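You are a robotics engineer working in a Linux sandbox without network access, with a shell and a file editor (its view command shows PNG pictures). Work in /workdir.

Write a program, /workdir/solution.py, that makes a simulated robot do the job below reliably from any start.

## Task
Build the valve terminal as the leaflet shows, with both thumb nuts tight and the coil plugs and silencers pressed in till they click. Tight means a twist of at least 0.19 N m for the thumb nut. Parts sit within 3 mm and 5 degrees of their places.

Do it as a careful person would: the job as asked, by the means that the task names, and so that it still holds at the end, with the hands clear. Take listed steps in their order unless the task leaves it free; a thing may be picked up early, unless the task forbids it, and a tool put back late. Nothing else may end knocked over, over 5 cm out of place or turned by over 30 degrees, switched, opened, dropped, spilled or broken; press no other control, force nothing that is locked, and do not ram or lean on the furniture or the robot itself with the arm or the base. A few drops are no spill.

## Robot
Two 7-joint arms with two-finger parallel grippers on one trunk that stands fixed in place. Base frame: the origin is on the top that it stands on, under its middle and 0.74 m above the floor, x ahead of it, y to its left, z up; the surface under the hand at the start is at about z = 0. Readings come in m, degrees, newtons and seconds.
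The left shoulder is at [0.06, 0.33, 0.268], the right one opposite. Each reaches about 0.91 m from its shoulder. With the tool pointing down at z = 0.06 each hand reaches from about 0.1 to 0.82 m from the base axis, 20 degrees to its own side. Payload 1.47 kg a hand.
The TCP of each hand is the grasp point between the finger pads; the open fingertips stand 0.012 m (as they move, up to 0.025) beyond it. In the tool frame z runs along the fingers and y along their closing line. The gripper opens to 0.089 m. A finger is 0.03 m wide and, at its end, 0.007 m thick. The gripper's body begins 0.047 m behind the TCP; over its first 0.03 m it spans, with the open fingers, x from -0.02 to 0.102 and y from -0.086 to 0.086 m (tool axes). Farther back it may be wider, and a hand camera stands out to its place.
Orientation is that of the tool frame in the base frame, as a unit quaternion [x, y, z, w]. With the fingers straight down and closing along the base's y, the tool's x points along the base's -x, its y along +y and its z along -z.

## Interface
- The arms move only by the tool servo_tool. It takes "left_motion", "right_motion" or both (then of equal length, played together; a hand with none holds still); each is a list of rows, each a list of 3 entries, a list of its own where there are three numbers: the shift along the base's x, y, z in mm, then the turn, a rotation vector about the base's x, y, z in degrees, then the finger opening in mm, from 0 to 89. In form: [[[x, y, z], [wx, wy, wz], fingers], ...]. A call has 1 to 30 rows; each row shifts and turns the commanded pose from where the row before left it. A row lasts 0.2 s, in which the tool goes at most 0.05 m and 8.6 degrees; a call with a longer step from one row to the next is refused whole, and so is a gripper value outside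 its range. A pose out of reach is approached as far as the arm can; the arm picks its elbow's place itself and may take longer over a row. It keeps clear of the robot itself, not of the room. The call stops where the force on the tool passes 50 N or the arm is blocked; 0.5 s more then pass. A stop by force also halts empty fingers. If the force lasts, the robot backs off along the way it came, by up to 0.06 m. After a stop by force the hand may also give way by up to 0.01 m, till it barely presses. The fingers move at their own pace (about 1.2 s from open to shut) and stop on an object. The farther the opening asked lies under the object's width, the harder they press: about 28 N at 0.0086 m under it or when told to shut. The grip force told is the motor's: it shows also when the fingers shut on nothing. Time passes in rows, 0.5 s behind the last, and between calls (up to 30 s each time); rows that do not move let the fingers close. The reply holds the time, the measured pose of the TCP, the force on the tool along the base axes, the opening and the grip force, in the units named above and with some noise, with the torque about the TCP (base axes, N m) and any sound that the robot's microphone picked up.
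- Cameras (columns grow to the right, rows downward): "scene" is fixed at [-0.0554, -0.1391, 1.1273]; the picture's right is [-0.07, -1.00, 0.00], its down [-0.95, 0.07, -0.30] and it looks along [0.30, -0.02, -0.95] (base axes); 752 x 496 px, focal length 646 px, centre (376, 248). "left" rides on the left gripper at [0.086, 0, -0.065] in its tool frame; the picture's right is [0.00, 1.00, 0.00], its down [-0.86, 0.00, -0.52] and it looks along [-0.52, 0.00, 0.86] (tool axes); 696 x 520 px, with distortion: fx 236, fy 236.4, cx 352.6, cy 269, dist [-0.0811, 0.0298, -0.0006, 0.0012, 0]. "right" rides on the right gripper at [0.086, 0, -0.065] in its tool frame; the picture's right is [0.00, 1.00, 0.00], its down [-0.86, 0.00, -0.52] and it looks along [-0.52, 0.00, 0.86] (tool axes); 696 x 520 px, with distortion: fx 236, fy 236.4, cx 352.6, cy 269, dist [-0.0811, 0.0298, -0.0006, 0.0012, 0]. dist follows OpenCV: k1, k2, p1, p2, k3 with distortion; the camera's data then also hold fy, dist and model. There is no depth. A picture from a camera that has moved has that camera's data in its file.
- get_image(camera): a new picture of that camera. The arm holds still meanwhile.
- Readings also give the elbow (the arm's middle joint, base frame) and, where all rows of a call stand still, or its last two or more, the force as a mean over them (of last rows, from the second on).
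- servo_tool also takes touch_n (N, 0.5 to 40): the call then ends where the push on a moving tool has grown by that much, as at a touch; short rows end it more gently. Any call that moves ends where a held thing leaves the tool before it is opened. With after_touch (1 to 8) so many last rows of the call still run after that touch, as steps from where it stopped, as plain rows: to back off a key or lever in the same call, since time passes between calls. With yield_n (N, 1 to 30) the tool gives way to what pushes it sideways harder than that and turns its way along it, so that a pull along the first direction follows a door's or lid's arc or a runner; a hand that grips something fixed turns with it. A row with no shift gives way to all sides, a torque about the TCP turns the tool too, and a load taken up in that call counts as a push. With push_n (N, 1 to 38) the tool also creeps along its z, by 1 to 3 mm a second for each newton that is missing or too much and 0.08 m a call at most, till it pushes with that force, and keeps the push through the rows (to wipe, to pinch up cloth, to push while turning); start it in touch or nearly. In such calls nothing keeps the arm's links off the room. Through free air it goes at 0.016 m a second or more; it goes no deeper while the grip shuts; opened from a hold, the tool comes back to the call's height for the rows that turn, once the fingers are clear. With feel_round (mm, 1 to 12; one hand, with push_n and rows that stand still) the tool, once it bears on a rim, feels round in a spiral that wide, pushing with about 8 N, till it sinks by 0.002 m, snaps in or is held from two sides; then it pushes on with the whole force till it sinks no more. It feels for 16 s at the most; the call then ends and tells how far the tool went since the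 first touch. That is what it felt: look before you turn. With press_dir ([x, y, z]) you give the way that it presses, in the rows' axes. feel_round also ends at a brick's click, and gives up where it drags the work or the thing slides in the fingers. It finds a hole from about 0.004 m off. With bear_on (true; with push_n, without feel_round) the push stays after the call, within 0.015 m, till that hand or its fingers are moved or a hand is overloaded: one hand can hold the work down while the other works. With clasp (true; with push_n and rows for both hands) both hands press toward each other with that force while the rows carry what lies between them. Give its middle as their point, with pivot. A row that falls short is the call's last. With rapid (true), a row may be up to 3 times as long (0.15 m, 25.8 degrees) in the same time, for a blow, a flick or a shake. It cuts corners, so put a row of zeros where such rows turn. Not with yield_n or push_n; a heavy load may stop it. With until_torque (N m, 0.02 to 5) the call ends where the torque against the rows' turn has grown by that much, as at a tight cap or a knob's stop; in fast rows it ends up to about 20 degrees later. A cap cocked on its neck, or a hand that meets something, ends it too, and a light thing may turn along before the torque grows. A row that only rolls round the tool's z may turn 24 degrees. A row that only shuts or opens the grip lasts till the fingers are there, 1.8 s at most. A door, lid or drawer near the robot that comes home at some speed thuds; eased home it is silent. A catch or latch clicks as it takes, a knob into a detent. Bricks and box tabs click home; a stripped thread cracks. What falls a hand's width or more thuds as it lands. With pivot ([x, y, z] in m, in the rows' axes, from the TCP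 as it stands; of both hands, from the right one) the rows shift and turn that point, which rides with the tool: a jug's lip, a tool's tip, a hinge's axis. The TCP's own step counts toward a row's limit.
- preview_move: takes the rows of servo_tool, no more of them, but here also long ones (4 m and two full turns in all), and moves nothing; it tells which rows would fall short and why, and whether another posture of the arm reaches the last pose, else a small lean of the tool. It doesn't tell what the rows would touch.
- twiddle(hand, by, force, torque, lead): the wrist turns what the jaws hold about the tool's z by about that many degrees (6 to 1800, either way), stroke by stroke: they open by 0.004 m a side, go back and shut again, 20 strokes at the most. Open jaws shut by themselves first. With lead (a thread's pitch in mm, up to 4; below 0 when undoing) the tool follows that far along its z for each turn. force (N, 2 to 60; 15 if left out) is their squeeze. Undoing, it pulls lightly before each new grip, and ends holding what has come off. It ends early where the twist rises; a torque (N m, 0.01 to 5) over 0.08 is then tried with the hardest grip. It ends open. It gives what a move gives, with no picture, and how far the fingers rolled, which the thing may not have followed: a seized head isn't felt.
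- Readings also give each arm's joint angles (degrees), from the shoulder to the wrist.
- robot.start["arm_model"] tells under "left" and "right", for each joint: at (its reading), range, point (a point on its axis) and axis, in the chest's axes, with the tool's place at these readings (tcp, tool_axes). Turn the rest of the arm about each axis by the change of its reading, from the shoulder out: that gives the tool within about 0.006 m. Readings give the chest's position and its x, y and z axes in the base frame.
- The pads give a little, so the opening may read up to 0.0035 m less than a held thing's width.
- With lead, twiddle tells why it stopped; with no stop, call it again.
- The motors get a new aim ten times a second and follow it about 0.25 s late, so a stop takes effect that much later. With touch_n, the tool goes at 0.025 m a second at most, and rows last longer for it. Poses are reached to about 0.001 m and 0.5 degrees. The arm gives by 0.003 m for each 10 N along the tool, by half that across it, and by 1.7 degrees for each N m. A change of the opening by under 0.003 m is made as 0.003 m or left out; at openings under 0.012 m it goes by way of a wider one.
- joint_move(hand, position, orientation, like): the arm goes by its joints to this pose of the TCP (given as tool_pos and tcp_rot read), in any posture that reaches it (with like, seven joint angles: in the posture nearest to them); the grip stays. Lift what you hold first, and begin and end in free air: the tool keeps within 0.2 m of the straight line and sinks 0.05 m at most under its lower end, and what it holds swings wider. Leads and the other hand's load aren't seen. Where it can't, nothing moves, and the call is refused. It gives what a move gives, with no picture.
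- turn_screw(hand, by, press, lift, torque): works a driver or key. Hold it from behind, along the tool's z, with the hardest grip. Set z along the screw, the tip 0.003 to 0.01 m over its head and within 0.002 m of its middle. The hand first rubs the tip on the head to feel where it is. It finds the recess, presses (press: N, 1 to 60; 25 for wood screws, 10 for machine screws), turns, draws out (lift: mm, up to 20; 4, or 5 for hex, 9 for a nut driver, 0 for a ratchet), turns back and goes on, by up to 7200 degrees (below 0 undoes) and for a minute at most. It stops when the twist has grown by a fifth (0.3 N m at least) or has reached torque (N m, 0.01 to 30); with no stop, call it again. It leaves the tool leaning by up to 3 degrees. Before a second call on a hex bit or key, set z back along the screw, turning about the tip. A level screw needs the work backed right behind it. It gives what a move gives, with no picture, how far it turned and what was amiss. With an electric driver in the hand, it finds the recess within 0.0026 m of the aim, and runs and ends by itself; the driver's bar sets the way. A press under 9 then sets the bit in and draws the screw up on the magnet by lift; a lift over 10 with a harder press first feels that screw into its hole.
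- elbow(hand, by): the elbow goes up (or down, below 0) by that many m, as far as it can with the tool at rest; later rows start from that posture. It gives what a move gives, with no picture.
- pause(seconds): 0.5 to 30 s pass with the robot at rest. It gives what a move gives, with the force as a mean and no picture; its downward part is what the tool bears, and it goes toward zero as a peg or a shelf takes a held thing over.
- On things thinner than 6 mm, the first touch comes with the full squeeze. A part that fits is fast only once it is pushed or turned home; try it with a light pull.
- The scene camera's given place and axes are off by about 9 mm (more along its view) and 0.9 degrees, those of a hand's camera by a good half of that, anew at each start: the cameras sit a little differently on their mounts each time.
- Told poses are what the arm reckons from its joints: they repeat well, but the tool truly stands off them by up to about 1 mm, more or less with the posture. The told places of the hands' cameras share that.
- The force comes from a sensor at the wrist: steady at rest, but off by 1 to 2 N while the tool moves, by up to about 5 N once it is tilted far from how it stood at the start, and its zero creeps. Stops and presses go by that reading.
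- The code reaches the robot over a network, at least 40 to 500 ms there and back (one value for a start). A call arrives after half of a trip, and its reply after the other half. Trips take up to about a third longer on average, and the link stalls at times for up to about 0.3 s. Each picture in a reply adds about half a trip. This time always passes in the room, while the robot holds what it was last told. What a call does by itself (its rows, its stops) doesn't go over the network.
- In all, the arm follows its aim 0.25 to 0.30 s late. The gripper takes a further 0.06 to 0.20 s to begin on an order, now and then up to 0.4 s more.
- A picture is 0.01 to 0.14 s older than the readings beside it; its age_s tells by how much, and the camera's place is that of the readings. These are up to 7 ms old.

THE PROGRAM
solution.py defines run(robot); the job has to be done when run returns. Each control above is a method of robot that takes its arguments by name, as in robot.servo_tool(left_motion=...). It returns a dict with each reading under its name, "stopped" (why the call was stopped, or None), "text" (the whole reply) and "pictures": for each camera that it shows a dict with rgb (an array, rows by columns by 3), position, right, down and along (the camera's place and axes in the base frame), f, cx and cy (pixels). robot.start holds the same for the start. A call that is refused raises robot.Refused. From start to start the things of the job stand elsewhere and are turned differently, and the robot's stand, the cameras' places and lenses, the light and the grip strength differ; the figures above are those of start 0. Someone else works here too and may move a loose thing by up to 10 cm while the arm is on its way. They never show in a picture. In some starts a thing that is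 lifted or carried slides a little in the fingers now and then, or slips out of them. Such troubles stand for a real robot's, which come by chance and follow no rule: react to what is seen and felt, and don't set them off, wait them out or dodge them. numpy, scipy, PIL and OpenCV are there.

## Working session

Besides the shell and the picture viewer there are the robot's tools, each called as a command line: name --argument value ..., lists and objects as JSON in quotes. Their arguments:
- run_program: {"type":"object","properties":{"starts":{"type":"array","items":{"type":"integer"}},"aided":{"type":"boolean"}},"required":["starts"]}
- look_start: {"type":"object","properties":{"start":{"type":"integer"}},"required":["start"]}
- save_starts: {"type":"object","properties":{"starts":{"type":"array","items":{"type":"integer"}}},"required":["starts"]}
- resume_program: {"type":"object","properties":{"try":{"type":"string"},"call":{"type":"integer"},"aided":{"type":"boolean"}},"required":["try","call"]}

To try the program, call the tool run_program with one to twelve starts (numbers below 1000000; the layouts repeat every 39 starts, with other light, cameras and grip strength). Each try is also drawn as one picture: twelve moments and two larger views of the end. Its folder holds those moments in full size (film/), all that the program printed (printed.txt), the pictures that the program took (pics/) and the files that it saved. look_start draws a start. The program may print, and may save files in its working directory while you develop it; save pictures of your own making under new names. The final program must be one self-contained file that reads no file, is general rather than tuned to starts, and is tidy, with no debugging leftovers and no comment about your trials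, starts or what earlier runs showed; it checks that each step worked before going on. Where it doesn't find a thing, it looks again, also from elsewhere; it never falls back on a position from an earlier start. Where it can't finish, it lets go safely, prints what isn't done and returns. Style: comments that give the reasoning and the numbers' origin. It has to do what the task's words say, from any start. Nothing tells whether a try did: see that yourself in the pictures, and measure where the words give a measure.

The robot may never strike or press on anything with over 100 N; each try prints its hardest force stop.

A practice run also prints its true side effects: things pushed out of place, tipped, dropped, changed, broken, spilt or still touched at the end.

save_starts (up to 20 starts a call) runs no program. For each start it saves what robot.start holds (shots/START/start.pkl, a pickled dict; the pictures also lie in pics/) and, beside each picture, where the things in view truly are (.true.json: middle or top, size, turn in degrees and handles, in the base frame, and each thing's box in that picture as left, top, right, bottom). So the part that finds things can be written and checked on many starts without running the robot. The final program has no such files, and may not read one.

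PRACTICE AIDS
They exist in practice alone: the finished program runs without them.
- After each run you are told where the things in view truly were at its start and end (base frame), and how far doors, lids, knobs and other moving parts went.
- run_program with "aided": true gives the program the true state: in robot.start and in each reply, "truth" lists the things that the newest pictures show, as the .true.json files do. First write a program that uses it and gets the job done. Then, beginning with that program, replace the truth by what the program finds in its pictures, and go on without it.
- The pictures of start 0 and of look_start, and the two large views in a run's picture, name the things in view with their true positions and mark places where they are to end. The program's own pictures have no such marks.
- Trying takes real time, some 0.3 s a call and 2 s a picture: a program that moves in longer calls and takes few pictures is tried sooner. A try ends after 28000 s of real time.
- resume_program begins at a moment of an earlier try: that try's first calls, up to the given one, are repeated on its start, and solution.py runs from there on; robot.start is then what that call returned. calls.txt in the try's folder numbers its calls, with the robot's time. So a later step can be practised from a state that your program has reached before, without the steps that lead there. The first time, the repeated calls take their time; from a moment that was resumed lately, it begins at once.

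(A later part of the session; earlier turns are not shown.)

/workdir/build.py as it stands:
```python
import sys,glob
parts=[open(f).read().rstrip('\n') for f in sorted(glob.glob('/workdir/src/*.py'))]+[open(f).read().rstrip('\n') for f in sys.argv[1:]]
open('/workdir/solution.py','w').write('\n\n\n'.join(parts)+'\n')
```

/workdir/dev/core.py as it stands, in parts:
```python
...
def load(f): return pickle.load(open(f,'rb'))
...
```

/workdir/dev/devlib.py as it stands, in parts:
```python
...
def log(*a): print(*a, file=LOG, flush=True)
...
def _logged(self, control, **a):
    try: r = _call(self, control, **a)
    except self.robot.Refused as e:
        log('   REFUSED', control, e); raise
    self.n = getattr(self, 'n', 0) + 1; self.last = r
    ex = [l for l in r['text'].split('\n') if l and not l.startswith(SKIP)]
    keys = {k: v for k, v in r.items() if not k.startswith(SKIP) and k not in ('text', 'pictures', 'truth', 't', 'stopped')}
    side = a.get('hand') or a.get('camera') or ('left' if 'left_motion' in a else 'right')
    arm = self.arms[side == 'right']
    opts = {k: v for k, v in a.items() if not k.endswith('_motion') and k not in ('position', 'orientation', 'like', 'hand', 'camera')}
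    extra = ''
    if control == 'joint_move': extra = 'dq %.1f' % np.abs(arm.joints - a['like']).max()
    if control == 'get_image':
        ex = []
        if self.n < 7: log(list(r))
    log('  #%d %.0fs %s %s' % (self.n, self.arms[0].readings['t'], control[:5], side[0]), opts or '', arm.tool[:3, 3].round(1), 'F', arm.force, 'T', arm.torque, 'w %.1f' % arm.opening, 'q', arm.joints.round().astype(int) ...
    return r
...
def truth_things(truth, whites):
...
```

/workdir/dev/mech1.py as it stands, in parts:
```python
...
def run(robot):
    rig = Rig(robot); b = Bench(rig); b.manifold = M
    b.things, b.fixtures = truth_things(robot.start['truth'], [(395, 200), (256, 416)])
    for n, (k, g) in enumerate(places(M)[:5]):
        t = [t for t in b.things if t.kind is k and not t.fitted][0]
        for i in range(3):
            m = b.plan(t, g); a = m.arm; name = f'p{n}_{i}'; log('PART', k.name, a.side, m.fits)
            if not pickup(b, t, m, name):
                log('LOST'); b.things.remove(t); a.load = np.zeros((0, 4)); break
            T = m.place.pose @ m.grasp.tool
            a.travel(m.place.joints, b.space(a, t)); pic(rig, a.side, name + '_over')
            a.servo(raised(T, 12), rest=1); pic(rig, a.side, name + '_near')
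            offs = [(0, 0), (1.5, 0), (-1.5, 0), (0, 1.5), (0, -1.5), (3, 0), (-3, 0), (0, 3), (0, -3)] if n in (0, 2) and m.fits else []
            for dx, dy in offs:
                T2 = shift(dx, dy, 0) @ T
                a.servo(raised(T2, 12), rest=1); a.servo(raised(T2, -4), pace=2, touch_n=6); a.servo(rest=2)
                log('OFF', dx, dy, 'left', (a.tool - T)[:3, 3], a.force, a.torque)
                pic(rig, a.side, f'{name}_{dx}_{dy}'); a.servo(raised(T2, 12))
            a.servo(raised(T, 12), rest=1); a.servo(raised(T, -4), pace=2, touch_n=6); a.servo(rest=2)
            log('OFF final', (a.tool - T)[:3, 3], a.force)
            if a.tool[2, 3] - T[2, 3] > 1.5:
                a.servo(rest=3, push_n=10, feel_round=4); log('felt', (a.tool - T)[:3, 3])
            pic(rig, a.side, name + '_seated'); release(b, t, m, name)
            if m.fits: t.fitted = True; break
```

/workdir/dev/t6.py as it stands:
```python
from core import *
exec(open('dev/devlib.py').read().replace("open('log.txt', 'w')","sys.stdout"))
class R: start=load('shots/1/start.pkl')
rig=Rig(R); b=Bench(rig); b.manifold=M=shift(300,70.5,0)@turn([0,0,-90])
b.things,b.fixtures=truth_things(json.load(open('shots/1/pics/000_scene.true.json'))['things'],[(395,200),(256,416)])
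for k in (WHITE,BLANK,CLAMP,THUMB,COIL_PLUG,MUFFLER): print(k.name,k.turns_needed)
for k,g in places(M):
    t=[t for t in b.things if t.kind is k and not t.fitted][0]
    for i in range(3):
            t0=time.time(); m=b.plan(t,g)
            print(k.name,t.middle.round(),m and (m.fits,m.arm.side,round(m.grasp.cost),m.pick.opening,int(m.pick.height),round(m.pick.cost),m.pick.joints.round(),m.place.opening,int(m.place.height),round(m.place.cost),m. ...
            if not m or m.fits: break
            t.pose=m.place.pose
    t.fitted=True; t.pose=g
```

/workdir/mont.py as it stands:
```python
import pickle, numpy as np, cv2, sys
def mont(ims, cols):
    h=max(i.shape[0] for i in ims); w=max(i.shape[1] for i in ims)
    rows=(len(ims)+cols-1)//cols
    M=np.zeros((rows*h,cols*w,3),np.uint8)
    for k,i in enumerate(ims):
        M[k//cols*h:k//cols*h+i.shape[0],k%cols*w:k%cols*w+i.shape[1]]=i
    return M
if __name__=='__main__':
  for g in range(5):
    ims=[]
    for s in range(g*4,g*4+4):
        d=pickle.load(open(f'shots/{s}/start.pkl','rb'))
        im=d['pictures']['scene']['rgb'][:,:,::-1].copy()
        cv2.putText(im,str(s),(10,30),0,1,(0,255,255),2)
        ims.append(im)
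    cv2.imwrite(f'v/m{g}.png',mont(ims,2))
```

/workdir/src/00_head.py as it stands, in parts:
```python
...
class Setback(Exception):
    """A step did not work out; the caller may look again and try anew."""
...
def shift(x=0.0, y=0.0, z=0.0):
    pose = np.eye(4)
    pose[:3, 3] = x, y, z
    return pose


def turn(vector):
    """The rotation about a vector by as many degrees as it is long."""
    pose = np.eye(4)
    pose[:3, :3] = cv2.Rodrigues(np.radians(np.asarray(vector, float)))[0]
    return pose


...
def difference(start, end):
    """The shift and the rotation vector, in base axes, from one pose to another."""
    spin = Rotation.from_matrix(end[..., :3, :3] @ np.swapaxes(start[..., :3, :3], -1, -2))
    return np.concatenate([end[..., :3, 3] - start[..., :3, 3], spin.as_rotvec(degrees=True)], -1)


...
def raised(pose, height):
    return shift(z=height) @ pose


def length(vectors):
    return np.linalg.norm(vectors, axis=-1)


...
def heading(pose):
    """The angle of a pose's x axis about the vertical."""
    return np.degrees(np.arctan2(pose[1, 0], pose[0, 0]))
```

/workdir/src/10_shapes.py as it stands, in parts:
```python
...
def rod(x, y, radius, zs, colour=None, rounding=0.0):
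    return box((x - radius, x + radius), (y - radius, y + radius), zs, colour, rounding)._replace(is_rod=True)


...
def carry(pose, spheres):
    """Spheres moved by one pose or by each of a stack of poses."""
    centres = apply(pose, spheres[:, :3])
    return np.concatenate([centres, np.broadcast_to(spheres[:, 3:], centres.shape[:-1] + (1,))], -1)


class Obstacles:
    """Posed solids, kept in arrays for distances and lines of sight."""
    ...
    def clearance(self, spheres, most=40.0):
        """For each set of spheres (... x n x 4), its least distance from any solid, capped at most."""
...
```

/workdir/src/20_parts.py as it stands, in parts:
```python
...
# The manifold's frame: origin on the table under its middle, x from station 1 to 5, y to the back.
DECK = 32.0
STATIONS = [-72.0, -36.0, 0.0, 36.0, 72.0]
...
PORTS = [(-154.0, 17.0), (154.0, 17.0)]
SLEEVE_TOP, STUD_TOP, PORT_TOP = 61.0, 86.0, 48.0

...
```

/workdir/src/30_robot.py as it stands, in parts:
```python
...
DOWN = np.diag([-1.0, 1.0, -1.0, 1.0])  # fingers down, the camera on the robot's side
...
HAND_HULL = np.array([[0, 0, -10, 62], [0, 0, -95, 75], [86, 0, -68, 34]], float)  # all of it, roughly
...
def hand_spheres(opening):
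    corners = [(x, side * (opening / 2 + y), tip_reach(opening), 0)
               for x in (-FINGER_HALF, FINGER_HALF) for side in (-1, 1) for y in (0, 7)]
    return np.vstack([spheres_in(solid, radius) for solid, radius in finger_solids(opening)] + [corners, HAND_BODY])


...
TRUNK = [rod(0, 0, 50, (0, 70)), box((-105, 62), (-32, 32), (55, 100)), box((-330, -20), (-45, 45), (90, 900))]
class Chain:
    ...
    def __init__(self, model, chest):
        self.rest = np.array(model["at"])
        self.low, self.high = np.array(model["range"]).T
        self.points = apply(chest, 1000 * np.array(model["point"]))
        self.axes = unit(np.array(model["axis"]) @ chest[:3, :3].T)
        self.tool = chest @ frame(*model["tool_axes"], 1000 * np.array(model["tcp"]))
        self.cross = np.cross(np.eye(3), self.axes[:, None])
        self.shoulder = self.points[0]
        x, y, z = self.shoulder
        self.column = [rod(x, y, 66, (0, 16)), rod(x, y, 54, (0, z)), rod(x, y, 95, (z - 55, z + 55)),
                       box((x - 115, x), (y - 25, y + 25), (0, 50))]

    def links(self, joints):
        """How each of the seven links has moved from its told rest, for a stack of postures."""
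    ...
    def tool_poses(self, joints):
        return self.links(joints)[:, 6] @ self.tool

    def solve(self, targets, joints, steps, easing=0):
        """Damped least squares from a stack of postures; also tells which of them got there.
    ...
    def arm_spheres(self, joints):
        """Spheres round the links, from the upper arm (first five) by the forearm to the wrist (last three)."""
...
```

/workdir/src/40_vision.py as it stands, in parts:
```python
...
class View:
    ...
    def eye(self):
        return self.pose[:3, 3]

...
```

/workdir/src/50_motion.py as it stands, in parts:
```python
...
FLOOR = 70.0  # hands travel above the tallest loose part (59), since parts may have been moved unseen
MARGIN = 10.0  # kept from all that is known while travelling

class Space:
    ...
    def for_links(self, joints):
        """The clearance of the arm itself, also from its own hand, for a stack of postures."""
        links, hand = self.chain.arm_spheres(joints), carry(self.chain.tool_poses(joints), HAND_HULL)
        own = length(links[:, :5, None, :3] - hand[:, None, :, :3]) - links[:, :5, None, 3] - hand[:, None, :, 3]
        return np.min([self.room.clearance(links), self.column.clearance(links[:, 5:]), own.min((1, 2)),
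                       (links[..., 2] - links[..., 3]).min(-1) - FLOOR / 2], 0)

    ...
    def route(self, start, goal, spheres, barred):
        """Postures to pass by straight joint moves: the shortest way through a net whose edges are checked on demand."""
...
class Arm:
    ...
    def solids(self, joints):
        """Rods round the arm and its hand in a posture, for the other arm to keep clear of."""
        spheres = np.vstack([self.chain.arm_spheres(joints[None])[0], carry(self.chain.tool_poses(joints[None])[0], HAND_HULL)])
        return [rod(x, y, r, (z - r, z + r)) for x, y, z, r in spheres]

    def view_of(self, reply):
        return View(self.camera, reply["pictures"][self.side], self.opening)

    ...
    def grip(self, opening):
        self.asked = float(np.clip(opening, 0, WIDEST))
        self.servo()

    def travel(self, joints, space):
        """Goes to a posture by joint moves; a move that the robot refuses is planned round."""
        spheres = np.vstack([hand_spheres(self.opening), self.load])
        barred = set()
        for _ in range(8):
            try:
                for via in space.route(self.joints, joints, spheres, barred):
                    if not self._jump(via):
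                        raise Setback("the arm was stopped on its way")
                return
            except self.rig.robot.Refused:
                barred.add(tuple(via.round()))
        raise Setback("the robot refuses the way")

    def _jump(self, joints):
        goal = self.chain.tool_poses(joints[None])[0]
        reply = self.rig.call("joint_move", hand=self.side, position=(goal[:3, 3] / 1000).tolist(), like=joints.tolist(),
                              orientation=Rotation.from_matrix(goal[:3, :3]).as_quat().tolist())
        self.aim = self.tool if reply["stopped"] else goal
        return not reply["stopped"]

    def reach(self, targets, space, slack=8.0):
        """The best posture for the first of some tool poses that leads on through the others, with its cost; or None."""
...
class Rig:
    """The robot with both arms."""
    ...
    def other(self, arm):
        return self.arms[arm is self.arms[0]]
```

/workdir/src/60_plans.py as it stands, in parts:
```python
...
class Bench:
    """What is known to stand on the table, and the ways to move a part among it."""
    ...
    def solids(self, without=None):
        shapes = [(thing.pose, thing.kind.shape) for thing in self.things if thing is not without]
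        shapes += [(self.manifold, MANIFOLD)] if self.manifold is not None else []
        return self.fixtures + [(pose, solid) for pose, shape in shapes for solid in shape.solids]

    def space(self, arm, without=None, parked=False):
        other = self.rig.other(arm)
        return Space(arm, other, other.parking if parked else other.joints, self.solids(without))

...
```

```bash
cd /workdir; cat > dev/selfc.py <<'E'
import re
M = shift(300, 70.5, 0) @ turn([0, 0, -90])
def run(robot):
    rig = Rig(robot); b = Bench(rig); b.manifold = M
    b.things, b.fixtures = truth_things(robot.start['truth'], [(395, 200), (256, 416)])
    L, R = rig.arms
    L.travel(L.parking, b.space(L))
    R.grip(45)
    out = []
    def probe(a, home, start, to):
        # rows: long ones to the start pose, then small steps
        d = difference(a.aim, raised(start, a.aim[2, 3] - start[2, 3])); rows = [[d[:3].tolist(), d[3:].tolist(), 45], [[0, 0, start[2, 3] - a.aim[2, 3]], [0, 0, 0], 45]]
        st = (np.array(to) - start[:3, 3]) / 28
        rows += [[st.tolist(), [0, 0, 0], 45]] * 28
        r = robot.preview_move(**{a.side + '_motion': rows})
        out.append(dict(side=a.side, joints=a.joints, other=rig.other(a).joints, start=start, step=st, text=r['text']))
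        log(start[:3, 3], to, r['text'][:400].replace('\n', ' | '))
    for home, tos in (((270, 150, 170), [(90, 305), (60, 10), (100, 200)]), ((330, -200, 170), [(90, -310), (40, -40)])):
        for yaw in (0, 90, 180, 270):
            T = shift(*home) @ turn(yaw * Z) @ DOWN
            f = R.reach([T], b.space(R))
            if not f: continue
            R.travel(f[0], b.space(R))
            for to in tos:
                for z in (30, 70, 130, 220):
                    probe(R, home, raised(R.aim, z - R.aim[2, 3]), (*to, z))
    pickle.dump(out, open('probes.pkl', 'wb'))
E
python - <<'E'
p='/workdir/src/50_motion.py'; s=open(p).read()
s=s.replace('''                for via in space.route(self.joints, joints, spheres, barred):
                    if not self._jump(via):
                        raise Setback("the arm was stopped on its way")
''','''                start = self.joints
                for via in space.route(start, joints, spheres, barred):
                    hops = int(np.ceil((np.abs(via - start) / HOP).max()))
                    for hop in np.linspace(start, via, hops + 1)[1:]:
                        if not self._jump(hop):
                            raise Setback("the arm was stopped on its way")
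                    start = via
''')
s=s.replace('''MARGIN = 10.0''','''HOP = np.array([40, 30, 40, 35, 50, 45, 100])  # the longest joint move, joint by joint: a short one needs no detour
MARGIN = 10.0''')
open(p,'w').write(s)
p='/workdir/dev/devlib.py'; s=open(p).read()
s=s.replace("log('   REFUSED', control, e)","log('   REFUSED', control, e, np.round(a.get('like', 0)))")
open(p,'w').write(s)
E
python build.py dev/devlib.py dev/selfc.py
```

```text
(no output)
```

run_program --starts '[1]' --aided true

```text
start 1: the program ran to its end; ended at 50 s after 100 calls; force stops 0; side effects: none; picture: runs/011_start1/film.png
truly, at the start (base frame, m): solenoid valve middle [0.395, 0.2, 0.03], turned -103.0 degrees; solenoid valve middle [0.178, 0.279, 0.03], turned 70.0 degrees; solenoid valve middle [0.256, 0.416, 0.03], turned 37.0 degrees; solenoid valve middle [0.273, 0.329, 0.03], turned -62.0 degrees; blanking block middle [0.308, 0.513, 0.015], turned 49.0 degrees; clamp bar middle [0.207, -0.031, 0.005], turned 81.0 degrees; thumb nut middle [0.238, -0.292, 0.009], turned 82.0 degrees; thumb nut middle [0.111, 0.13, 0.009], turned 84.0 degrees; silencer middle [0.377, 0.078, 0.008], turned 55.0 degrees; silencer middle [0.374, -0.308, 0.008], turned -142.0 degrees; coil plug middle [0.444, -0.185, 0.009], turned -97.0 degrees; coil plug middle [0.497, -0.207, 0.009], turned 65.0 degrees; coil plug middle [0.289, -0.236, 0.009], turned 48.0 degrees; coil plug middle [0.131, -0.168, 0.009], turned -73.0 degrees; leaflet middle [0.561, 0.102, 0.133], turned -84.0 degrees; silencer holder middle [0.395, -0.22, 0.009], turned -90.0 degrees
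truly, at the end (base frame, m): solenoid valve middle [0.395, 0.2, 0.03], turned -103.0 degrees; solenoid valve middle [0.178, 0.279, 0.03], turned 70.0 degrees; solenoid valve middle [0.256, 0.416, 0.03], turned 37.0 degrees; solenoid valve middle [0.273, 0.329, 0.03], turned -62.0 degrees; blanking block middle [0.308, 0.513, 0.015], turned 49.0 degrees; clamp bar middle [0.207, -0.031, 0.005], turned 81.0 degrees; thumb nut middle [0.238, -0.292, 0.009], turned 82.0 degrees; thumb nut middle [0.111, 0.13, 0.009], turned 84.0 degrees; silencer middle [0.377, 0.078, 0.008], turned 55.0 degrees; silencer middle [0.374, -0.308, 0.008], turned -142.0 degrees; coil plug middle [0.444, -0.185, 0.009], turned -97.0 degrees; coil plug middle [0.497, -0.207, 0.009], turned 65.0 degrees; coil plug middle [0.289, -0.236, 0.009], turned 48.0 degrees; coil plug middle [0.131, -0.168, 0.009], turned -73.0 degrees; silencer holder middle [0.395, -0.22, 0.009], turned -90.0 degrees; leaflet middle [0.561, 0.102, 0.133], turned -84.0 degrees
```

```bash
cd /workdir; head -40 runs/011_start1/log.txt | cut -c1-420
```

```text
  #1 2s joint l  [457.4 290.7 366.3] F [0.  0.3 0.1] T [-0.04 -0.01  0.  ] w 88.8 q [  12  -15   -5  110   -1   85 -105]    dq 0.4
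  #2 3s joint l  [422.7 499.4 353. ] F [0.3 0.  0. ] T [ 0.    0.05 -0.01] w 88.8 q [-24 -15   0 112   0  83 -70]    dq 0.5
  #3 5s joint l  [304.4 649.  328.3] F [ 0.2 -0.2 -0.2] T [0.03 0.02 0.  ] w 88.8 q [-54 -15   1 116   0  79 -35]    dq 1.0
  #4 6s joint l  [128.9 725.7 303.4] F [0.  0.1 0.3] T [0.   0.01 0.  ] w 88.8 q [-78 -15  -2 120   0  75   0]    dq 2.3
  #5 8s servo r  [ 352.1 -172.5  353.7] F [ 0.2  0.2 -0.2] T [-0.03  0.02  0.  ] w 45.6 q [  63  -32  -25  122  -13   87 -138]    
  #6 10s joint r  [346.9  -0.6 293.1] F [ 0.1  0.  -0.2] T [0.   0.   0.01] w 45.6 q [  63   -9  -11  116   -6   72 -126]    dq 1.4
  #7 11s joint r  [269.9 149.6 169.7] F [0.1 0.5 0. ] T [-0.08  0.04  0.02] w 45.6 q [  69   14   -3  110    0   57 -114]    dq 2.6
[270. 150.  30.] (90, 305, 30) right hand would fall short: row 16, 17, 18, 19, 20, 21, 22, 23, 24, 25, 26, 27, 28, 29, 30 (row 16: the arm would meet the other arm; short by 0.004 m and 0.0 degrees; no clear posture reaches the last pose from here)
[270. 150.  70.] (90, 305, 70) right hand would fall short: row 16, 17, 18, 19, 20, 21, 22, 23, 24, 25, 26, 27, 28, 29, 30 (row 16: the arm would meet the other arm; short by 0.008 m and 0.0 degrees; no clear posture reaches the last pose from here)
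[270. 150. 130.] (90, 305, 130) right hand would fall short: row 15, 16, 17, 18, 19, 20, 21, 22, 23, 24, 25, 26, 27, 28, 29, 30 (row 15: the arm would meet the other arm; short by 0.007 m and 0.0 degrees; no clear posture reaches the last pose from here)
[270. 150. 220.] (90, 305, 220) right hand would fall short: row 14, 15, 16, 17, 18, 19, 20, 21, 22, 23, 24, 25, 26, 27, 28, 29, 30 (row 14: the arm would meet the other arm; short by 0.007 m and 0.0 degrees; no clear posture reaches the last pose from here)
[270. 150.  30.] (60, 10, 30) right hand would fall short: row 25, 26, 27, 28, 29, 30 (row 25: the arm would meet the robot's body; short by 0.003 m and 0.0 degrees; no clear posture reaches the last pose from here)
[270. 150.  70.] (60, 10, 70) right hand would fall short: row 26, 27, 28, 29, 30 (row 26: the arm would meet the robot's body; short by 0.007 m and 0.0 degrees; no clear posture reaches the last pose from here; it does with the tool turned by [0.0, 30.0, 0.0] degrees about the base axes)
[270. 150. 130.] (60, 10, 130) right hand would fall short: row 27, 28, 29, 30 (row 27: the arm would meet the robot's body; short by 0.008 m and 0.0 degrees; no clear posture reaches the last pose from here; it does with the tool turned by [-30.0, 0.0, 0.0] degrees about the base axes)
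[270. 150. 220.] (60, 10, 220) right hand would fall short: row 29, 30 (row 29: the arm would meet the robot's body; short by 0.007 m and 0.0 degrees; no clear posture reaches the last pose from here; it does with the tool turned by [-11.0, 11.0, 0.0] degrees about the base axes)
[270. 150.  30.] (100, 200, 30) right hand would fall short: row 29, 30 (row 29: the arm would meet the robot's body; short by 0.005 m and 0.0 degrees; no clear posture reaches the last pose from here; it does with the tool turned by [11.0, 11.0, 0.0] degrees about the base axes)
[270. 150.  70.] (100, 200, 70) right hand would fall short: row 24, 25, 26, 27, 28, 29, 30 (row 24: the arm would meet the other arm; short by 0.006 m and 0.0 degrees; no clear posture reaches the last pose from here; it does with the tool turned by [0.0, 15.0, 0.0] degrees about the base axes)
[270. 150. 130.] (100, 200, 130) right hand would fall short: row 23, 24, 25, 26, 27, 28, 29, 30 (row 23: the arm would meet the other arm; short by 0.006 m and 0.0 degrees; no clear posture reaches the last pose from here; it does with the tool turned by [11.0, 11.0, 0.0] degrees about the base axes)
[270. 150. 220.] (100, 200, 220) right hand would fall short: row 20, 21, 22, 23, 24, 25, 26, 27, 28, 29, 30 (row 20: the arm would meet the other arm; short by 0.003 m and 0.0 degrees; no clear posture reaches the last pose from here; it does with the tool turned by [15.0, 0.0, 0.0] degrees about the base axes)
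  #8 16s joint r  [269.6 145.3 155.5] F [-0.1  0.   0.2] T [-0.01 -0.01  0.01] w 45.6 q [ 78  15 -13 110   5  57 -27]    dq 6.3
  #9 18s joint r  [269.7 145.3 155.2] F [-0.1  0.   0. ] T [-0.01 -0.02  0.01] w 45.6 q [ 97  18 -34 109  12  58  58]    dq 1.6
  #10 21s joint r  [269.8 150.5 170.1] F [0.  0.  0.1] T [-0.01  0.    0.01] w 45.6 q [110  20 -48 109  17  59 145]    dq 3.7
[270. 150.  30.] (90, 305, 30) right hand would fall short: row 16, 17, 18, 19, 20, 21, 22, 23, 24, 25, 26, 27, 28, 29, 30 (row 16: the arm would meet the other arm; short by 0.007 m and 0.0 degrees; no clear posture reaches the last pose from here)
[270. 150.  70.] (90, 305, 70) right hand would fall short: row 16, 17, 18, 19, 20, 21, 22, 23, 24, 25, 26, 27, 28, 29, 30 (row 16: the arm would meet the other arm; short by 0.011 m and 0.0 degrees; no clear posture reaches the last pose from here)
[270. 150. 130.] (90, 305, 130) right hand would fall short: row 15, 16, 17, 18, 19, 20, 21, 22, 23, 24, 25, 26, 27, 28, 29, 30 (row 15: the arm would meet the other arm; short by 0.008 m and 0.0 degrees; no clear posture reaches the last pose from here)
[270. 150. 220.] (90, 305, 220) right hand would fall short: row 14, 15, 16, 17, 18, 19, 20, 21, 22, 23, 24, 25, 26, 27, 28, 29, 30 (row 14: the arm would meet the other arm; short by 0.008 m and 0.0 degrees; no clear posture reaches the last pose from here)
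[270. 150.  30.] (60, 10, 30) right hand would fall short: row 26, 27, 28, 29, 30 (row 26: the arm would meet the robot's body; short by 0.004 m and 0.0 degrees; no clear posture reaches the last pose from here)
[270. 150.  70.] (60, 10, 70) right hand would fall short: row 28, 29, 30 (row 28: the arm would meet the robot's body; short by 0.01 m and 0.0 degrees; no clear posture reaches the last pose from here)
[270. 150. 130.] (60, 10, 130) right hand would fall short: row 30 (row 30: the arm would meet the robot's body; short by 0.009 m and 0.0 degrees; no clear posture reaches the last pose from here; it does with the tool turned by [-11.0, 11.0, 0.0] degrees about the base axes)
[270. 150. 220.] (60, 10, 220) every row is in reach
[270. 150.  30.] (100, 200, 30) every row is in reach
[270. 150.  70.] (100, 200, 70) right hand would fall short: row 24, 25, 26, 27, 28, 29, 30 (row 24: the arm would meet the other arm; short by 0.004 m and 0.0 degrees; no clear posture reaches the last pose from here; it does with the tool turned by [0.0, 15.0, 0.0] degrees about the base axes)
[270. 150. 130.] (100, 200, 130) right hand would fall short: row 22, 23, 24, 25, 26, 27, 28, 29, 30 (row 22: the arm would meet the other arm; short by 0.003 m and 0.0 degrees; no clear posture reaches the last pose from here; it does with the tool turned by [0.0, -15.0, 0.0] degrees about the base axes)
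[270. 150. 220.] (100, 200, 220) right hand would fall short: row 20, 21, 22, 23, 24, 25, 26, 27, 28, 29, 30 (row 20: the arm would meet the other arm; short by 0.006 m and 0.0 degrees; no clear posture reaches the last pose from here; it does with the tool turned by [21.0, 21.0, 0.0] degrees about the base axes)
  #11 24s joint r  [268.4 145.9 155.1] F [0.2 0.  0.1] T [0.01 0.03 0.  ] w 45.6 q [ 86  16 -22 110   8  58 106]    dq 2.1
  #12 25s joint r  [269.6 150.2 170.1] F [ 0.  -0.1  0.2] T [0.02 0.   0.01] w 45.6 q [ 65  14   1 110  -1  57  67]    dq 1.2
[270. 150.  30.] (90, 305, 30) right hand would fall short: row 16, 17, 18, 19, 20, 21, 22, 23, 24, 25, 26, 27, 28, 29, 30 (row 16: the arm would meet the other arm; short by 0.006 m and 0.0 degrees; no clear posture reaches the last pose from here)
[270. 150.  70.] (90, 305, 70) right hand would fall short: row 16, 17, 18, 19, 20, 21, 22, 23, 24, 25, 26, 27, 28, 29, 30 (row 16: the arm would meet the other arm; short by 0.009 m and 0.0 degrees; no clear posture reaches the last pose from here)
[270. 150. 130.] (90, 305, 130) right hand would fall short: row 15, 16, 17, 18, 19, 20, 21, 22, 23, 24, 25, 26, 27, 28, 29, 30 (row 15: the arm would meet the other arm; short by 0.008 m and 0.0 degrees; no clear posture reaches the last pose from here)
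[270. 150. 220.] (90, 305, 220) right hand would fall short: row 14, 15, 16, 17, 18, 19, 20, 21, 22, 23, 24, 25, 26, 27, 28, 29, 30 (row 14: the arm would meet the other arm; short by 0.006 m and 0.0 degrees; no clear posture reaches the last pose from here)
```

```bash
cd /workdir; cat > dev/t9.py <<'E'
from core import *
import re
class R: start=load('shots/1/start.pkl')
rig=Rig(R); L,Rr=rig.arms
for p in load('runs/011_start1/probes.pkl'):
    m=re.search(r'\(row (\d+): ([^;]*); short by ([\d.]+) m',p['text'])
    if not m: continue
    n=int(m[1])-2; 
    T=shift(*(p['step']*(n-1000*float(m[3])/length(p['step']))))@p['start']
    if n<1: print('   ',m[0]); continue
    q,ok=Rr.chain.solve(T,p['joints'][None],30)
    hs=carry(T,hand_spheres(45)); links=Rr.chain.arm_spheres(q)[0]
    I=np.eye(4); res={}
    for name,sol in (('trunk',TRUNK),('ocol',L.chain.column),('oarm',L.solids(p['other'])),('col',Rr.chain.column)):
        o=Obstacles((I,s) for s in sol); c=o.clearance(hs[:,None],200); c2=o.clearance(links[5:,None],200)
        res[name]=(int(c.min()),hand_spheres(45)[c.argmin()].round().astype(int).tolist(),int(c2.min()))
    k=min(res,key=lambda k:min(res[k][0],res[k][2]))
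    print(T[:3,3].round(),round(heading(T)),m[2][-22:],k,res[k])
E
python dev/t9.py
```

```text
[183. 225.  30.] 180 uld meet the other arm ocol (22, [0, 0, -236, 44], 42)
[186. 222.  70.] 180 uld meet the other arm ocol (26, [0, 0, -236, 44], 45)
[192. 217. 130.] 180 uld meet the other arm ocol (8, [91, 4, -73, 15], 63)
[198. 212. 220.] 180 uld meet the other arm ocol (13, [91, 4, -73, 15], 122)
[100.  37.  30.] 180  meet the robot's body trunk (-14, [83, -4, -62, 15], 40)
[96. 34. 70.] 180  meet the robot's body trunk (9, [91, -4, -73, 15], 36)
[ 89.  29. 130.] 180  meet the robot's body trunk (3, [91, -4, -73, 15], 29)
[ 73.  19. 220.] 180  meet the robot's body trunk (-12, [91, -4, -73, 15], 16)
[111. 197.  30.] 180  meet the robot's body ocol (3, [0, 0, -236, 44], 47)
[142. 188.  70.] 180 uld meet the other arm ocol (22, [0, 17, -125, 35], 62)
[148. 186. 130.] 180 uld meet the other arm ocol (21, [2, 36, -78, 22], 75)
[164. 181. 220.] 180 uld meet the other arm ocol (29, [0, 60, -40, 12], 132)
[185. 223.  30.] -90 uld meet the other arm ocol (25, [0, 0, -236, 44], 23)
[188. 220.  70.] -90 uld meet the other arm ocol (28, [0, 17, -125, 35], 29)
[192. 217. 130.] -90 uld meet the other arm ocol (29, [-48, 10, -110, 14], 49)
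[199. 211. 220.] -90 uld meet the other arm oarm (48, [0, 0, -236, 44], 31)
[93. 32. 30.] -90  meet the robot's body trunk (-23, [2, 36, -69, 22], 23)
[83. 26. 70.] -90  meet the robot's body trunk (-14, [3, 29, -12, 6], 34)
[ 67.  15. 130.] -90  meet the robot's body trunk (6, [-12, 26, 20, 4], 35)
[140. 188.  70.] -90 uld meet the other arm trunk (88, [91, 4, -62, 15], 13)
[151. 185. 130.] -90 uld meet the other arm ocol (17, [-48, 10, -110, 14], 67)
[166. 180. 220.] -90 uld meet the other arm ocol (31, [-48, 10, -110, 14], 128)
[185. 224.  30.] 0 uld meet the other arm ocol (24, [0, 0, -236, 44], 45)
[187. 222.  70.] 0 uld meet the other arm ocol (27, [0, 0, -236, 44], 47)
[192. 217. 130.] 0 uld meet the other arm ocol (24, [-48, -10, -110, 14], 65)
[197. 213. 220.] 0 uld meet the other arm ocol (30, [-48, -10, -99, 14], 122)
[72. 18. 30.] 0  meet the robot's body trunk (-13, [-2, -12, -69, 22], 19)
[68. 16. 70.] 0  meet the robot's body trunk (-11, [-8, 32, -26, 10], 13)
[112. 197.  30.] 0  meet the robot's body ocol (4, [0, 0, -236, 44], 48)
[143. 187.  70.] 0 uld meet the other arm ocol (23, [0, -17, -125, 35], 63)
[148. 186. 130.] 0 uld meet the other arm ocol (21, [-2, -36, -78, 22], 76)
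[166. 181. 220.] 0 uld meet the other arm ocol (30, [0, -60, -40, 12], 133)
[185. 224.  30.] 90 uld meet the other arm ocol (24, [0, 0, -236, 44], 45)
[187. 222.  70.] 90 uld meet the other arm ocol (27, [0, -17, -125, 35], 47)
[195. 214. 130.] 90 uld meet the other arm ocol (24, [91, -4, -73, 15], 67)
[210. 201. 220.] 90 uld meet the other arm ocol (40, [91, -4, -73, 15], 132)
[94. 33. 30.] 90  meet the robot's body trunk (-23, [-2, -36, -69, 22], 36)
[83. 26. 70.] 90  meet the robot's body trunk (-14, [-10, -29, -12, 6], 25)
[ 67.  15. 130.] 90  meet the robot's body trunk (6, [-12, -26, 20, 4], 11)
[136. 189.  30.] 90  meet the robot's body ocol (18, [91, -4, -73, 15], 60)
[143. 187.  70.] 90 uld meet the other arm ocol (25, [91, -4, -73, 15], 63)
[166. 180. 130.] 90 uld meet the other arm ocol (10, [91, -4, -73, 15], 85)
[203. 170. 220.] 90 uld meet the other arm ocol (45, [91, -4, -73, 15], 149)
[ 218. -251.   30.] 180 (1 is at the shoulder) col (31, [91, -4, -73, 15], -65)
[ 203. -258.   70.] 180 (1 is at the shoulder) col (16, [91, -4, -73, 15], -78)
[ 197. -261.  130.] 180  meet the robot's body col (-9, [65, 0, -100, 14], -18)
[ 192. -263.  220.] 180  meet the robot's body col (-35, [91, -4, -73, 15], 39)
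[ 66. -54.  30.] 180  meet the robot's body trunk (-20, [2, 36, -69, 22], 42)
[ 64. -53.  70.] 180  meet the robot's body trunk (-13, [10, 29, -12, 6], 38)
[ 218. -251.   30.] -90 (1 is at the shoulder) col (37, [0, 0, -236, 44], -66)
[ 203. -258.   70.] -90 (1 is at the shoulder) col (17, [0, 17, -125, 35], -78)
[ 175. -271.  130.] -90  meet the robot's body col (-16, [2, 36, -78, 22], -29)
[ 176. -270.  220.] -90  meet the robot's body col (-25, [0, 60, -40, 12], 29)
[ 69. -56.  30.] -90  meet the robot's body trunk (-5, [0, 60, -40, 12], 39)
[ 67. -55.  70.] -90  meet the robot's body trunk (2, [-10, 29, 1, 6], 33)
[ 218. -251.   30.] 0 (1 is at the shoulder) col (37, [0, 0, -236, 44], -66)
[ 203. -258.   70.] 0 (1 is at the shoulder) col (20, [0, 0, -236, 44], -78)
[ 174. -271.  130.] 0  meet the robot's body col (-26, [-48, 10, -110, 14], -29)
[ 155. -280.  220.] 0  meet the robot's body col (-29, [-48, -10, -88, 14], 17)
[ 66. -54.  30.] 0  meet the robot's body trunk (-20, [-2, -36, -69, 22], 36)
[ 64. -53.  70.] 0  meet the robot's body trunk (-13, [-10, -29, -12, 6], 31)
[ 218. -251.   30.] 90 (1 is at the shoulder) col (37, [0, 0, -236, 44], -66)
[ 203. -258.   70.] 90 (1 is at the shoulder) col (17, [0, -17, -125, 35], -78)
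[ 175. -271.  130.] 90  meet the robot's body col (-16, [-2, -36, -78, 22], -29)
[ 176. -270.  220.] 90  meet the robot's body col (-25, [0, -60, -40, 12], 29)
[ 69. -56.  30.] 90  meet the robot's body trunk (-11, [83, -4, -62, 15], 39)
[ 67. -55.  70.] 90  meet the robot's body trunk (2, [10, -29, 1, 6], 34)
```

```bash
cd /workdir; python - <<'E'
p='src/30_robot.py'; s=open(p).read()
s=s.replace("rod(x, y, 95, (z - 55, z + 55))","rod(x, y, 72, (z - 55, z + 55))")
open(p,'w').write(s)
p='src/50_motion.py'; s=open(p).read()
old=s[s.index('        """Rods round the arm and its hand'):s.index("    def view_of")]
new='''        """Rods round the arm and its hand in a posture, with the 40 mm that the robot keeps between its arms."""
        hand = carry(self.chain.tool_poses(joints[None])[0], HAND_HULL)
        spheres = np.vstack([self.chain.arm_spheres(joints[None])[0], hand]) + (0, 0, 0, 40)
        x, y, z = self.chain.shoulder
        return [rod(x, y, 132, (z - 75, z + 75))] + [rod(x, y, r, (z - 0.8 * r, z + 0.8 * r)) for x, y, z, r in spheres]

'''
s=s.replace(old,new)
s=s.replace("self.column.clearance(links[:, 5:]), own","self.column.clearance(links[:, 5:]) + 35, own")
open(p,'w').write(s)
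p='src/20_parts.py'; s=open(p).read()
s=s.replace("DECK = 32.0","DECK = 30.3").replace("61.0, 86.0, 48.0","59.5, 84.0, 46.5")
open(p,'w').write(s)
p='dev/mech1.py'; s=open(p).read()
s=s.replace("shift(300, 70.5, 0)","shift(300, 70, 0)").replace("if n in (0, 2) and m.fits","if n in () and m.fits")
open(p,'w').write(s)
E
python dev/t6.py | tail -n +7 | cut -c1-200; python build.py dev/devlib.py dev/mech1.py
```

```text
white valve [395. 200.  30.] (True, 'right', 0, 42, 75, 2, array([  59.,   36.,   -0.,   85.,    0.,   59., -108.]), 28, 45, 1, array([  64.,   18.,   -0.,  113.,    0.,   49., -116.])) 0.41
blue valve [178. 279.  30.] (False, 'left', 24, np.float64(74.0), 75, 24, array([ 15., -20.,  70., 163., -12.,  77., 153.]), np.float64(74.0), 75, 12, array([ 71.,  55., -18.,  69., -18., 108., 145.])
blue valve [400.  11.  30.] (True, 'right', 12, 42, 75, 1, array([  44.,   12.,   -0.,  122.,    0.,   46., -136.]), 28, 50, 14, array([ 62.,  12.,  -0., 121.,   0.,  47.,  62.])) 0.22
white valve [256. 416.  30.] (True, 'left', 0, 42, 75, 14, array([  81.,   28., -118.,  150., -147.,  -49.,   64.]), 28, 50, 12, array([  49.,  -14.,   -0.,  151.,   -0.,   43., -131.])) 0.26
blue valve [273. 329.  30.] (True, 'left', 0, 42, 75, 24, array([ -64.,  -23.,   53.,  151., -154.,  -46.,   -4.]), 28, 45, 1, array([  55.,   -3.,   -0.,  140.,    0.,   43., -125.])) 0.12
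blanking block [308. 513.  15.] (True, 'left', 0, 42, 75, 11, array([-34., -21.,  -0., 158.,   0.,  43., -75.]), 28, 50, 11, array([  52.,   -9.,   -0.,  146.,    0.,   43., -128.])) 0.35
clamp bar [207. -31.   5.] (True, 'left', 0, 34, 75, 3, array([ 70.,   2.,   0., 137.,   0.,  41., -29.]), 20, 40, 13, array([ 52.,  -9.,   0., 145.,   0.,  44., -38.])) 0.56
thumb nut [ 238. -292.    8.] (True, 'right', 0, 44.6, 75, 19, array([ 121.,   30., -127.,  158., -146.,  -47., -116.]), 30.6, 30, 3, array([ 66.,  25.,   0., 100.,  -0.,  55., -24.])) 0.28
thumb nut [111. 130.   8.] (True, 'right', 0, 44.6, 75, 5, array([ 84.,   9.,   0., 128.,  -0.,  43., 105.]), 30.6, 30, 2, array([ 50., -13.,   0., 148.,   0.,  44., -40.])) 0.39
coil plug [ 444. -185.    9.] (True, 'right', 0, 30, 75, 22, array([ 110.,  -13., -114.,  145.,   64.,   49., -141.]), 24, 30, 4, array([ 72.,  13.,   2., 121., -50.,  47., -71.])) 0.35
coil plug [ 497. -207.    9.] (False, 'right', 12, np.float64(38.0), 75, 6, array([ 15.,   7.,   0., 131.,  -0.,  42., 130.]), np.float64(38.0), 75, 5, array([ 32.,   3.,   0., 137.,   0.,  41., -13.]
coil plug [ 420. -110.    9.] (True, 'left', 0, 38, 75, 16, array([ 68.,  46.,   3.,  81., -50.,  87., 135.]), 24, 30, 5, array([ 54.,   7.,   2., 124., -19.,  79., -25.])) 0.54
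coil plug [ 289. -236.    9.] (True, 'left', 0, 38, 75, 2, array([  51.,   34.,    1.,  104.,   70.,   59., -129.]), 24, 30, 5, array([ 58.,  13.,   0., 117., -18.,  81., -24.])) 0.49
coil plug [ 131. -168.    9.] (False, 'right', 19, np.float64(38.0), 75, 12, array([ 83., -20.,   1., 159., -12.,  70., -17.]), np.float64(38.0), 75, 3, array([ 45.,  18.,  -1., 115., -22.,  70., -34.
coil plug [ 420. -110.    9.] (True, 'right', 0, 38, 75, 7, array([ 120.,  -14., -112.,  146.,   68.,   46., -140.]), 24, 30, 4, array([ 65., -10.,   1., 150., -55.,  39., -70.])) 0.34
silencer [377.  78.   9.] (False, 'right', 12, np.float64(27.0), 75, 19, array([ 52.,  21.,   0., 110.,  -0.,  52.,  -3.]), np.float64(35.0), 75, 6, array([ 47.,  14.,  -0., 122.,   3.,  42., 134.])) 
silencer [400.  50.   9.] (True, 'right', 0, 35, 75, 11, array([  77.,   16.,  -47.,  139.,  104.,   57., -142.]), 21, 45, 13, array([ 59.,  24.,  -4., 109.,  52.,  43.,  77.])) 0.66
silencer [ 374. -308.    9.] (False, 'left', 12, np.float64(35.0), 75, 3, array([ 66.,  66.,   0.,  35.,  -3.,  80., -76.]), np.float64(35.0), 75, 1, array([  52.,   24.,    0.,  107.,   -3.,   47., -
silencer [ 420. -110.    9.] (True, 'left', 3, 35, 75, 19, array([ 59.,  20.,   5., 122., -78.,  45., 126.]), 21, 40, 3, array([ 69.,  51.,  -2.,  63., -15., 108., -22.])) 0.5
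```

run_program --starts '[1]' --aided true

```text
start 1: the program crashed; ended at 74 s after 62 calls; force stops 0; side effects: vt valve is still touched; picture: runs/012_start1/film.png
truly, at the start (base frame, m): solenoid valve middle [0.395, 0.2, 0.03], turned -103.0 degrees; solenoid valve middle [0.178, 0.279, 0.03], turned 70.0 degrees; solenoid valve middle [0.256, 0.416, 0.03], turned 37.0 degrees; solenoid valve middle [0.273, 0.329, 0.03], turned -62.0 degrees; blanking block middle [0.308, 0.513, 0.015], turned 49.0 degrees; clamp bar middle [0.207, -0.031, 0.005], turned 81.0 degrees; thumb nut middle [0.238, -0.292, 0.009], turned 82.0 degrees; thumb nut middle [0.111, 0.13, 0.009], turned 84.0 degrees; silencer middle [0.377, 0.078, 0.008], turned 55.0 degrees; silencer middle [0.374, -0.308, 0.008], turned -142.0 degrees; coil plug middle [0.444, -0.185, 0.009], turned -97.0 degrees; coil plug middle [0.497, -0.207, 0.009], turned 65.0 degrees; coil plug middle [0.289, -0.236, 0.009], turned 48.0 degrees; coil plug middle [0.131, -0.168, 0.009], turned -73.0 degrees; leaflet middle [0.561, 0.102, 0.133], turned -84.0 degrees; silencer holder middle [0.395, -0.22, 0.009], turned -90.0 degrees
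truly, at the end (base frame, m): solenoid valve middle [0.3, 0.142, 0.06], turned -90.0 degrees; solenoid valve middle [0.178, 0.279, 0.03], turned 70.0 degrees; solenoid valve middle [0.399, -0.018, 0.266], turned -69.0 degrees; solenoid valve middle [0.273, 0.329, 0.03], turned -62.0 degrees; blanking block middle [0.308, 0.513, 0.015], turned 49.0 degrees; clamp bar middle [0.207, -0.031, 0.005], turned 81.0 degrees; thumb nut middle [0.238, -0.292, 0.009], turned 82.0 degrees; thumb nut middle [0.111, 0.13, 0.009], turned 84.0 degrees; silencer middle [0.377, 0.078, 0.008], turned 55.0 degrees; silencer middle [0.374, -0.308, 0.008], turned -142.0 degrees; coil plug middle [0.444, -0.185, 0.009], turned -97.0 degrees; coil plug middle [0.497, -0.207, 0.009], turned 65.0 degrees; coil plug middle [0.289, -0.236, 0.009], turned 48.0 degrees; coil plug middle [0.131, -0.168, 0.009], turned -73.0 degrees; leaflet middle [0.561, 0.102, 0.133], turned -84.0 degrees; silencer holder middle [0.395, -0.22, 0.009], turned -90.0 degrees
Traceback (most recent call last):
  File "solution.py", line 1060, in run
    a.travel(m.place.joints, b.space(a, t)); pic(rig, a.side, name + '_over')
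    ~~~~~~~~^^^^^^^^^^^^^^^^^^^^^^^^^^^^^^^
  File "solution.py", line 704, in travel
    for via in space.route(start, joints, spheres, barred):
               ~~~~~~~~~~~^^^^^^^^^^^^^^^^^^^^^^^^^^^^^^^^
  File "solution.py", line 628, in route
    raise Setback("no free way for the arm")
<run_path>.Setback: no free way for the arm
```

```bash
cd /workdir; grep -vE "^  #" runs/012_start1/log.txt | cut -c1-200; grep -E "left the|REFUSED|reach|sound" runs/012_start1/log.txt | cut -c1-300; grep -o "dq.*" runs/012_start1/log.txt | sort -k2 -n | tail -3
```

```text
PART white valve right True
hover miss 0.0
OFF final [0.   0.6  0.34] [-0.2 -0.3  0.5]
TRUTH [('solenoid valve', [0.3, 0.142, 0.06], -90.0, 0, [0.03, 0.089])]
PART blue valve left False
hover miss 0.0
LOST
PART white valve left True
hover miss 0.0
   REFUSED joint_move it found no way there; nothing moved [ 12. -18.  24. 150. -37.   2. -82.]
  #38 48s servo l  [172.3 262.3  98.9] F [ 0.1  0.5 -0.4] T [ 0.02 -0.03 -0.01] w 74.1 q [ 14 -20  71 163 -12  76 153]  ["left hand out of reach, approached as far as the arm can: row 1 (row 1: the arm would meet the robot's body; short by 0.016 m and 0.0 degrees)"] {'left hand out of reach, approac
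  #39 49s servo l {'touch_n': 8} [172.4 262.4  98.9] F [ 0.1  0.6 -0.3] T [ 0.   -0.02 -0.01] w 74.1 q [ 14 -20  71 163 -12  76 153]  ["left hand out of reach, approached as far as the arm can: row 1 (row 1: the arm would meet the robot's body; short by 0.005 m and 0.0 degrees)"] {'left hand out of 
   REFUSED joint_move it found no way there; nothing moved [ 12. -18.  24. 150. -37.   2. -82.]
dq 3.2
dq 3.4
dq 6.5
```

```bash
cd /workdir; sed -n '/PART blue/,$p' runs/012_start1/log.txt | grep -v get_i | cut -c1-170
```

```text
PART blue valve left False
  #29 34s joint r  [467.1 -77.  249.6] F [-0.3  0.   0. ] T [ 0.   -0.03  0.  ] w 28.5 q [ 34   1  -2 112   0  66 -86]    dq 2.9
  #30 36s joint r  [ 461.4 -328.8  352.5] F [-0.1 -0.2  0.1] T [ 0.03 -0.02  0.02] w 28.5 q [  1 -15   0 112   0  83 -57]    dq 0.7
  #31 38s joint r  [ 368.1 -587.5  328.3] F [ 0.   0.3 -0.1] T [-0.05  0.01  0.  ] w 28.5 q [-38 -15  -2 116   0  79 -28]    dq 1.9
  #32 40s joint r  [ 131.6 -724.7  304.1] F [-0.1 -0.2  0.1] T [ 0.02 -0.01 -0.01] w 28.5 q [-77 -15  -2 120  -1  75   1]    dq 3.1
  #33 41s servo l  [129.5 725.4 303.9] F [0. 0. 0.] T [ 0.01 -0.01 -0.01] w 74.1 q [-77 -15  -2 120  -1  75   1]    
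  #34 43s joint l  [388.1 513.3 186.4] F [-0.3 -0.4  0.5] T [ 0.02 -0.06 -0.07] w 74.1 q [-49  -8  36 135 -29  67  49]    dq 3.4
  #35 45s joint l  [306.3 280.8 129.1] F [ 0.2 -0.2  0.1] T [ 0.02  0.02 -0.01] w 74.1 q [-15 -14  51 149 -21  72 102]    dq 0.7
  #36 47s joint l  [172.  263.1 100.9] F [-0.3  0.5 -0.5] T [ 0.02 -0.06 -0.06] w 74.1 q [ 15 -21  70 163 -11  77 152]    dq 0.9
hover miss 0.0
  #38 48s servo l  [172.3 262.3  98.9] F [ 0.1  0.5 -0.4] T [ 0.02 -0.03 -0.01] w 74.1 q [ 14 -20  71 163 -12  76 153]  ["left hand out of reach, approached as far as the
  #39 49s servo l {'touch_n': 8} [172.4 262.4  98.9] F [ 0.1  0.6 -0.3] T [ 0.   -0.02 -0.01] w 74.1 q [ 14 -20  71 163 -12  76 153]  ["left hand out of reach, approached
  #41 51s servo l  [172.4 262.4  98.8] F [ 0.2  0.6 -0.4] T [ 0.02 -0.02  0.01] w 0.0 q [ 14 -20  71 163 -12  76 153]    
  #43 52s servo l  [171.1 263.1 100.7] F [ 0.2  0.6 -0.5] T [ 0.02 -0.02  0.01] w 0.0 q [ 15 -21  70 163 -11  77 152]    
  #44 53s servo l  [171.  263.1 100.7] F [ 0.   0.5 -0.4] T [ 0.01 -0.03 -0.02] w 0.0 q [ 15 -21  70 163 -11  77 152]    
LOST
PART white valve left True
  #46 55s servo l  [171.1 263.2 100.7] F [ 0.   0.6 -0.6] T [ 0.02 -0.03 -0.02] w 41.7 q [ 15 -21  70 163 -11  77 152]    
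  #47 56s joint l  [385.3 332.5 139. ] F [ 0.2  0.2 -0.3] T [ 0.02 -0.03  0.  ] w 41.7 q [-19 -18  49 156 -48  56 134]    dq 2.1
  #48 59s joint l  [416.8 610.  207. ] F [ 0.2  0.2 -0.5] T [ 0.04 -0.01  0.01] w 41.7 q [-59 -17  32 149 -84  33 116]    dq 1.6
  #49 61s joint l  [436.6 500.5 161. ] F [-0.1  1.1 -1.1] T [-0.04 -0.09 -0.05] w 41.7 q [ -77  -22   44  151 -110   -7   83]    dq 6.5
  #50 63s joint l  [263.  407.  116.2] F [-0.2 -0.3 -0.2] T [ 0.04 -0.02  0.02] w 41.7 q [ -99  -28   62  150 -147  -49   63]    dq 0.5
hover miss 0.0
  #52 64s servo l  [262.8 406.7  61.3] F [0.  0.1 0.1] T [-0.01  0.    0.01] w 41.7 q [-114  -20   81  152 -146  -36   64]    
  #53 66s servo l {'touch_n': 8} [262.3 407.   41.6] F [ 0.   0.  -0.1] T [0.   0.   0.01] w 41.7 q [-124  -18   91  153 -143  -32   61]    
  #55 67s servo l  [262.4 407.1  41.7] F [0.2 0.1 0.2] T [-0.02 -0.02  0.01] w 21.9 q [-124  -18   91  153 -143  -32   61]    
  #57 69s servo l  [262.8 406.4 116.4] F [ 0.1  0.1 -1.3] T [-0.01 -0.02  0.  ] w 21.9 q [ -98  -27   61  150 -148  -49   65]    
  #58 70s servo l  [262.8 406.5 116.1] F [ 0.1  0.1 -1. ] T [-0.02  0.    0.  ] w 21.9 q [ -98  -27   62  150 -148  -49   65]    
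  #60 72s joint l  [397.9 201.4 166.5] F [-0.3  0.7 -1.8] T [-0.15 -0.08  0.01] w 21.9 q [ -59  -24   52  149 -113  -42   18]    dq 2.7
  #61 74s joint l  [385.1 -15.  272.3] F [-0.1  0.8 -2.1] T [-0.22 -0.06  0.01] w 21.9 q [-22 -22  44 149 -74 -36 -34]    dq 3.2
   REFUSED joint_move it found no way there; nothing moved [ 12. -18.  24. 150. -37.   2. -82.]
```

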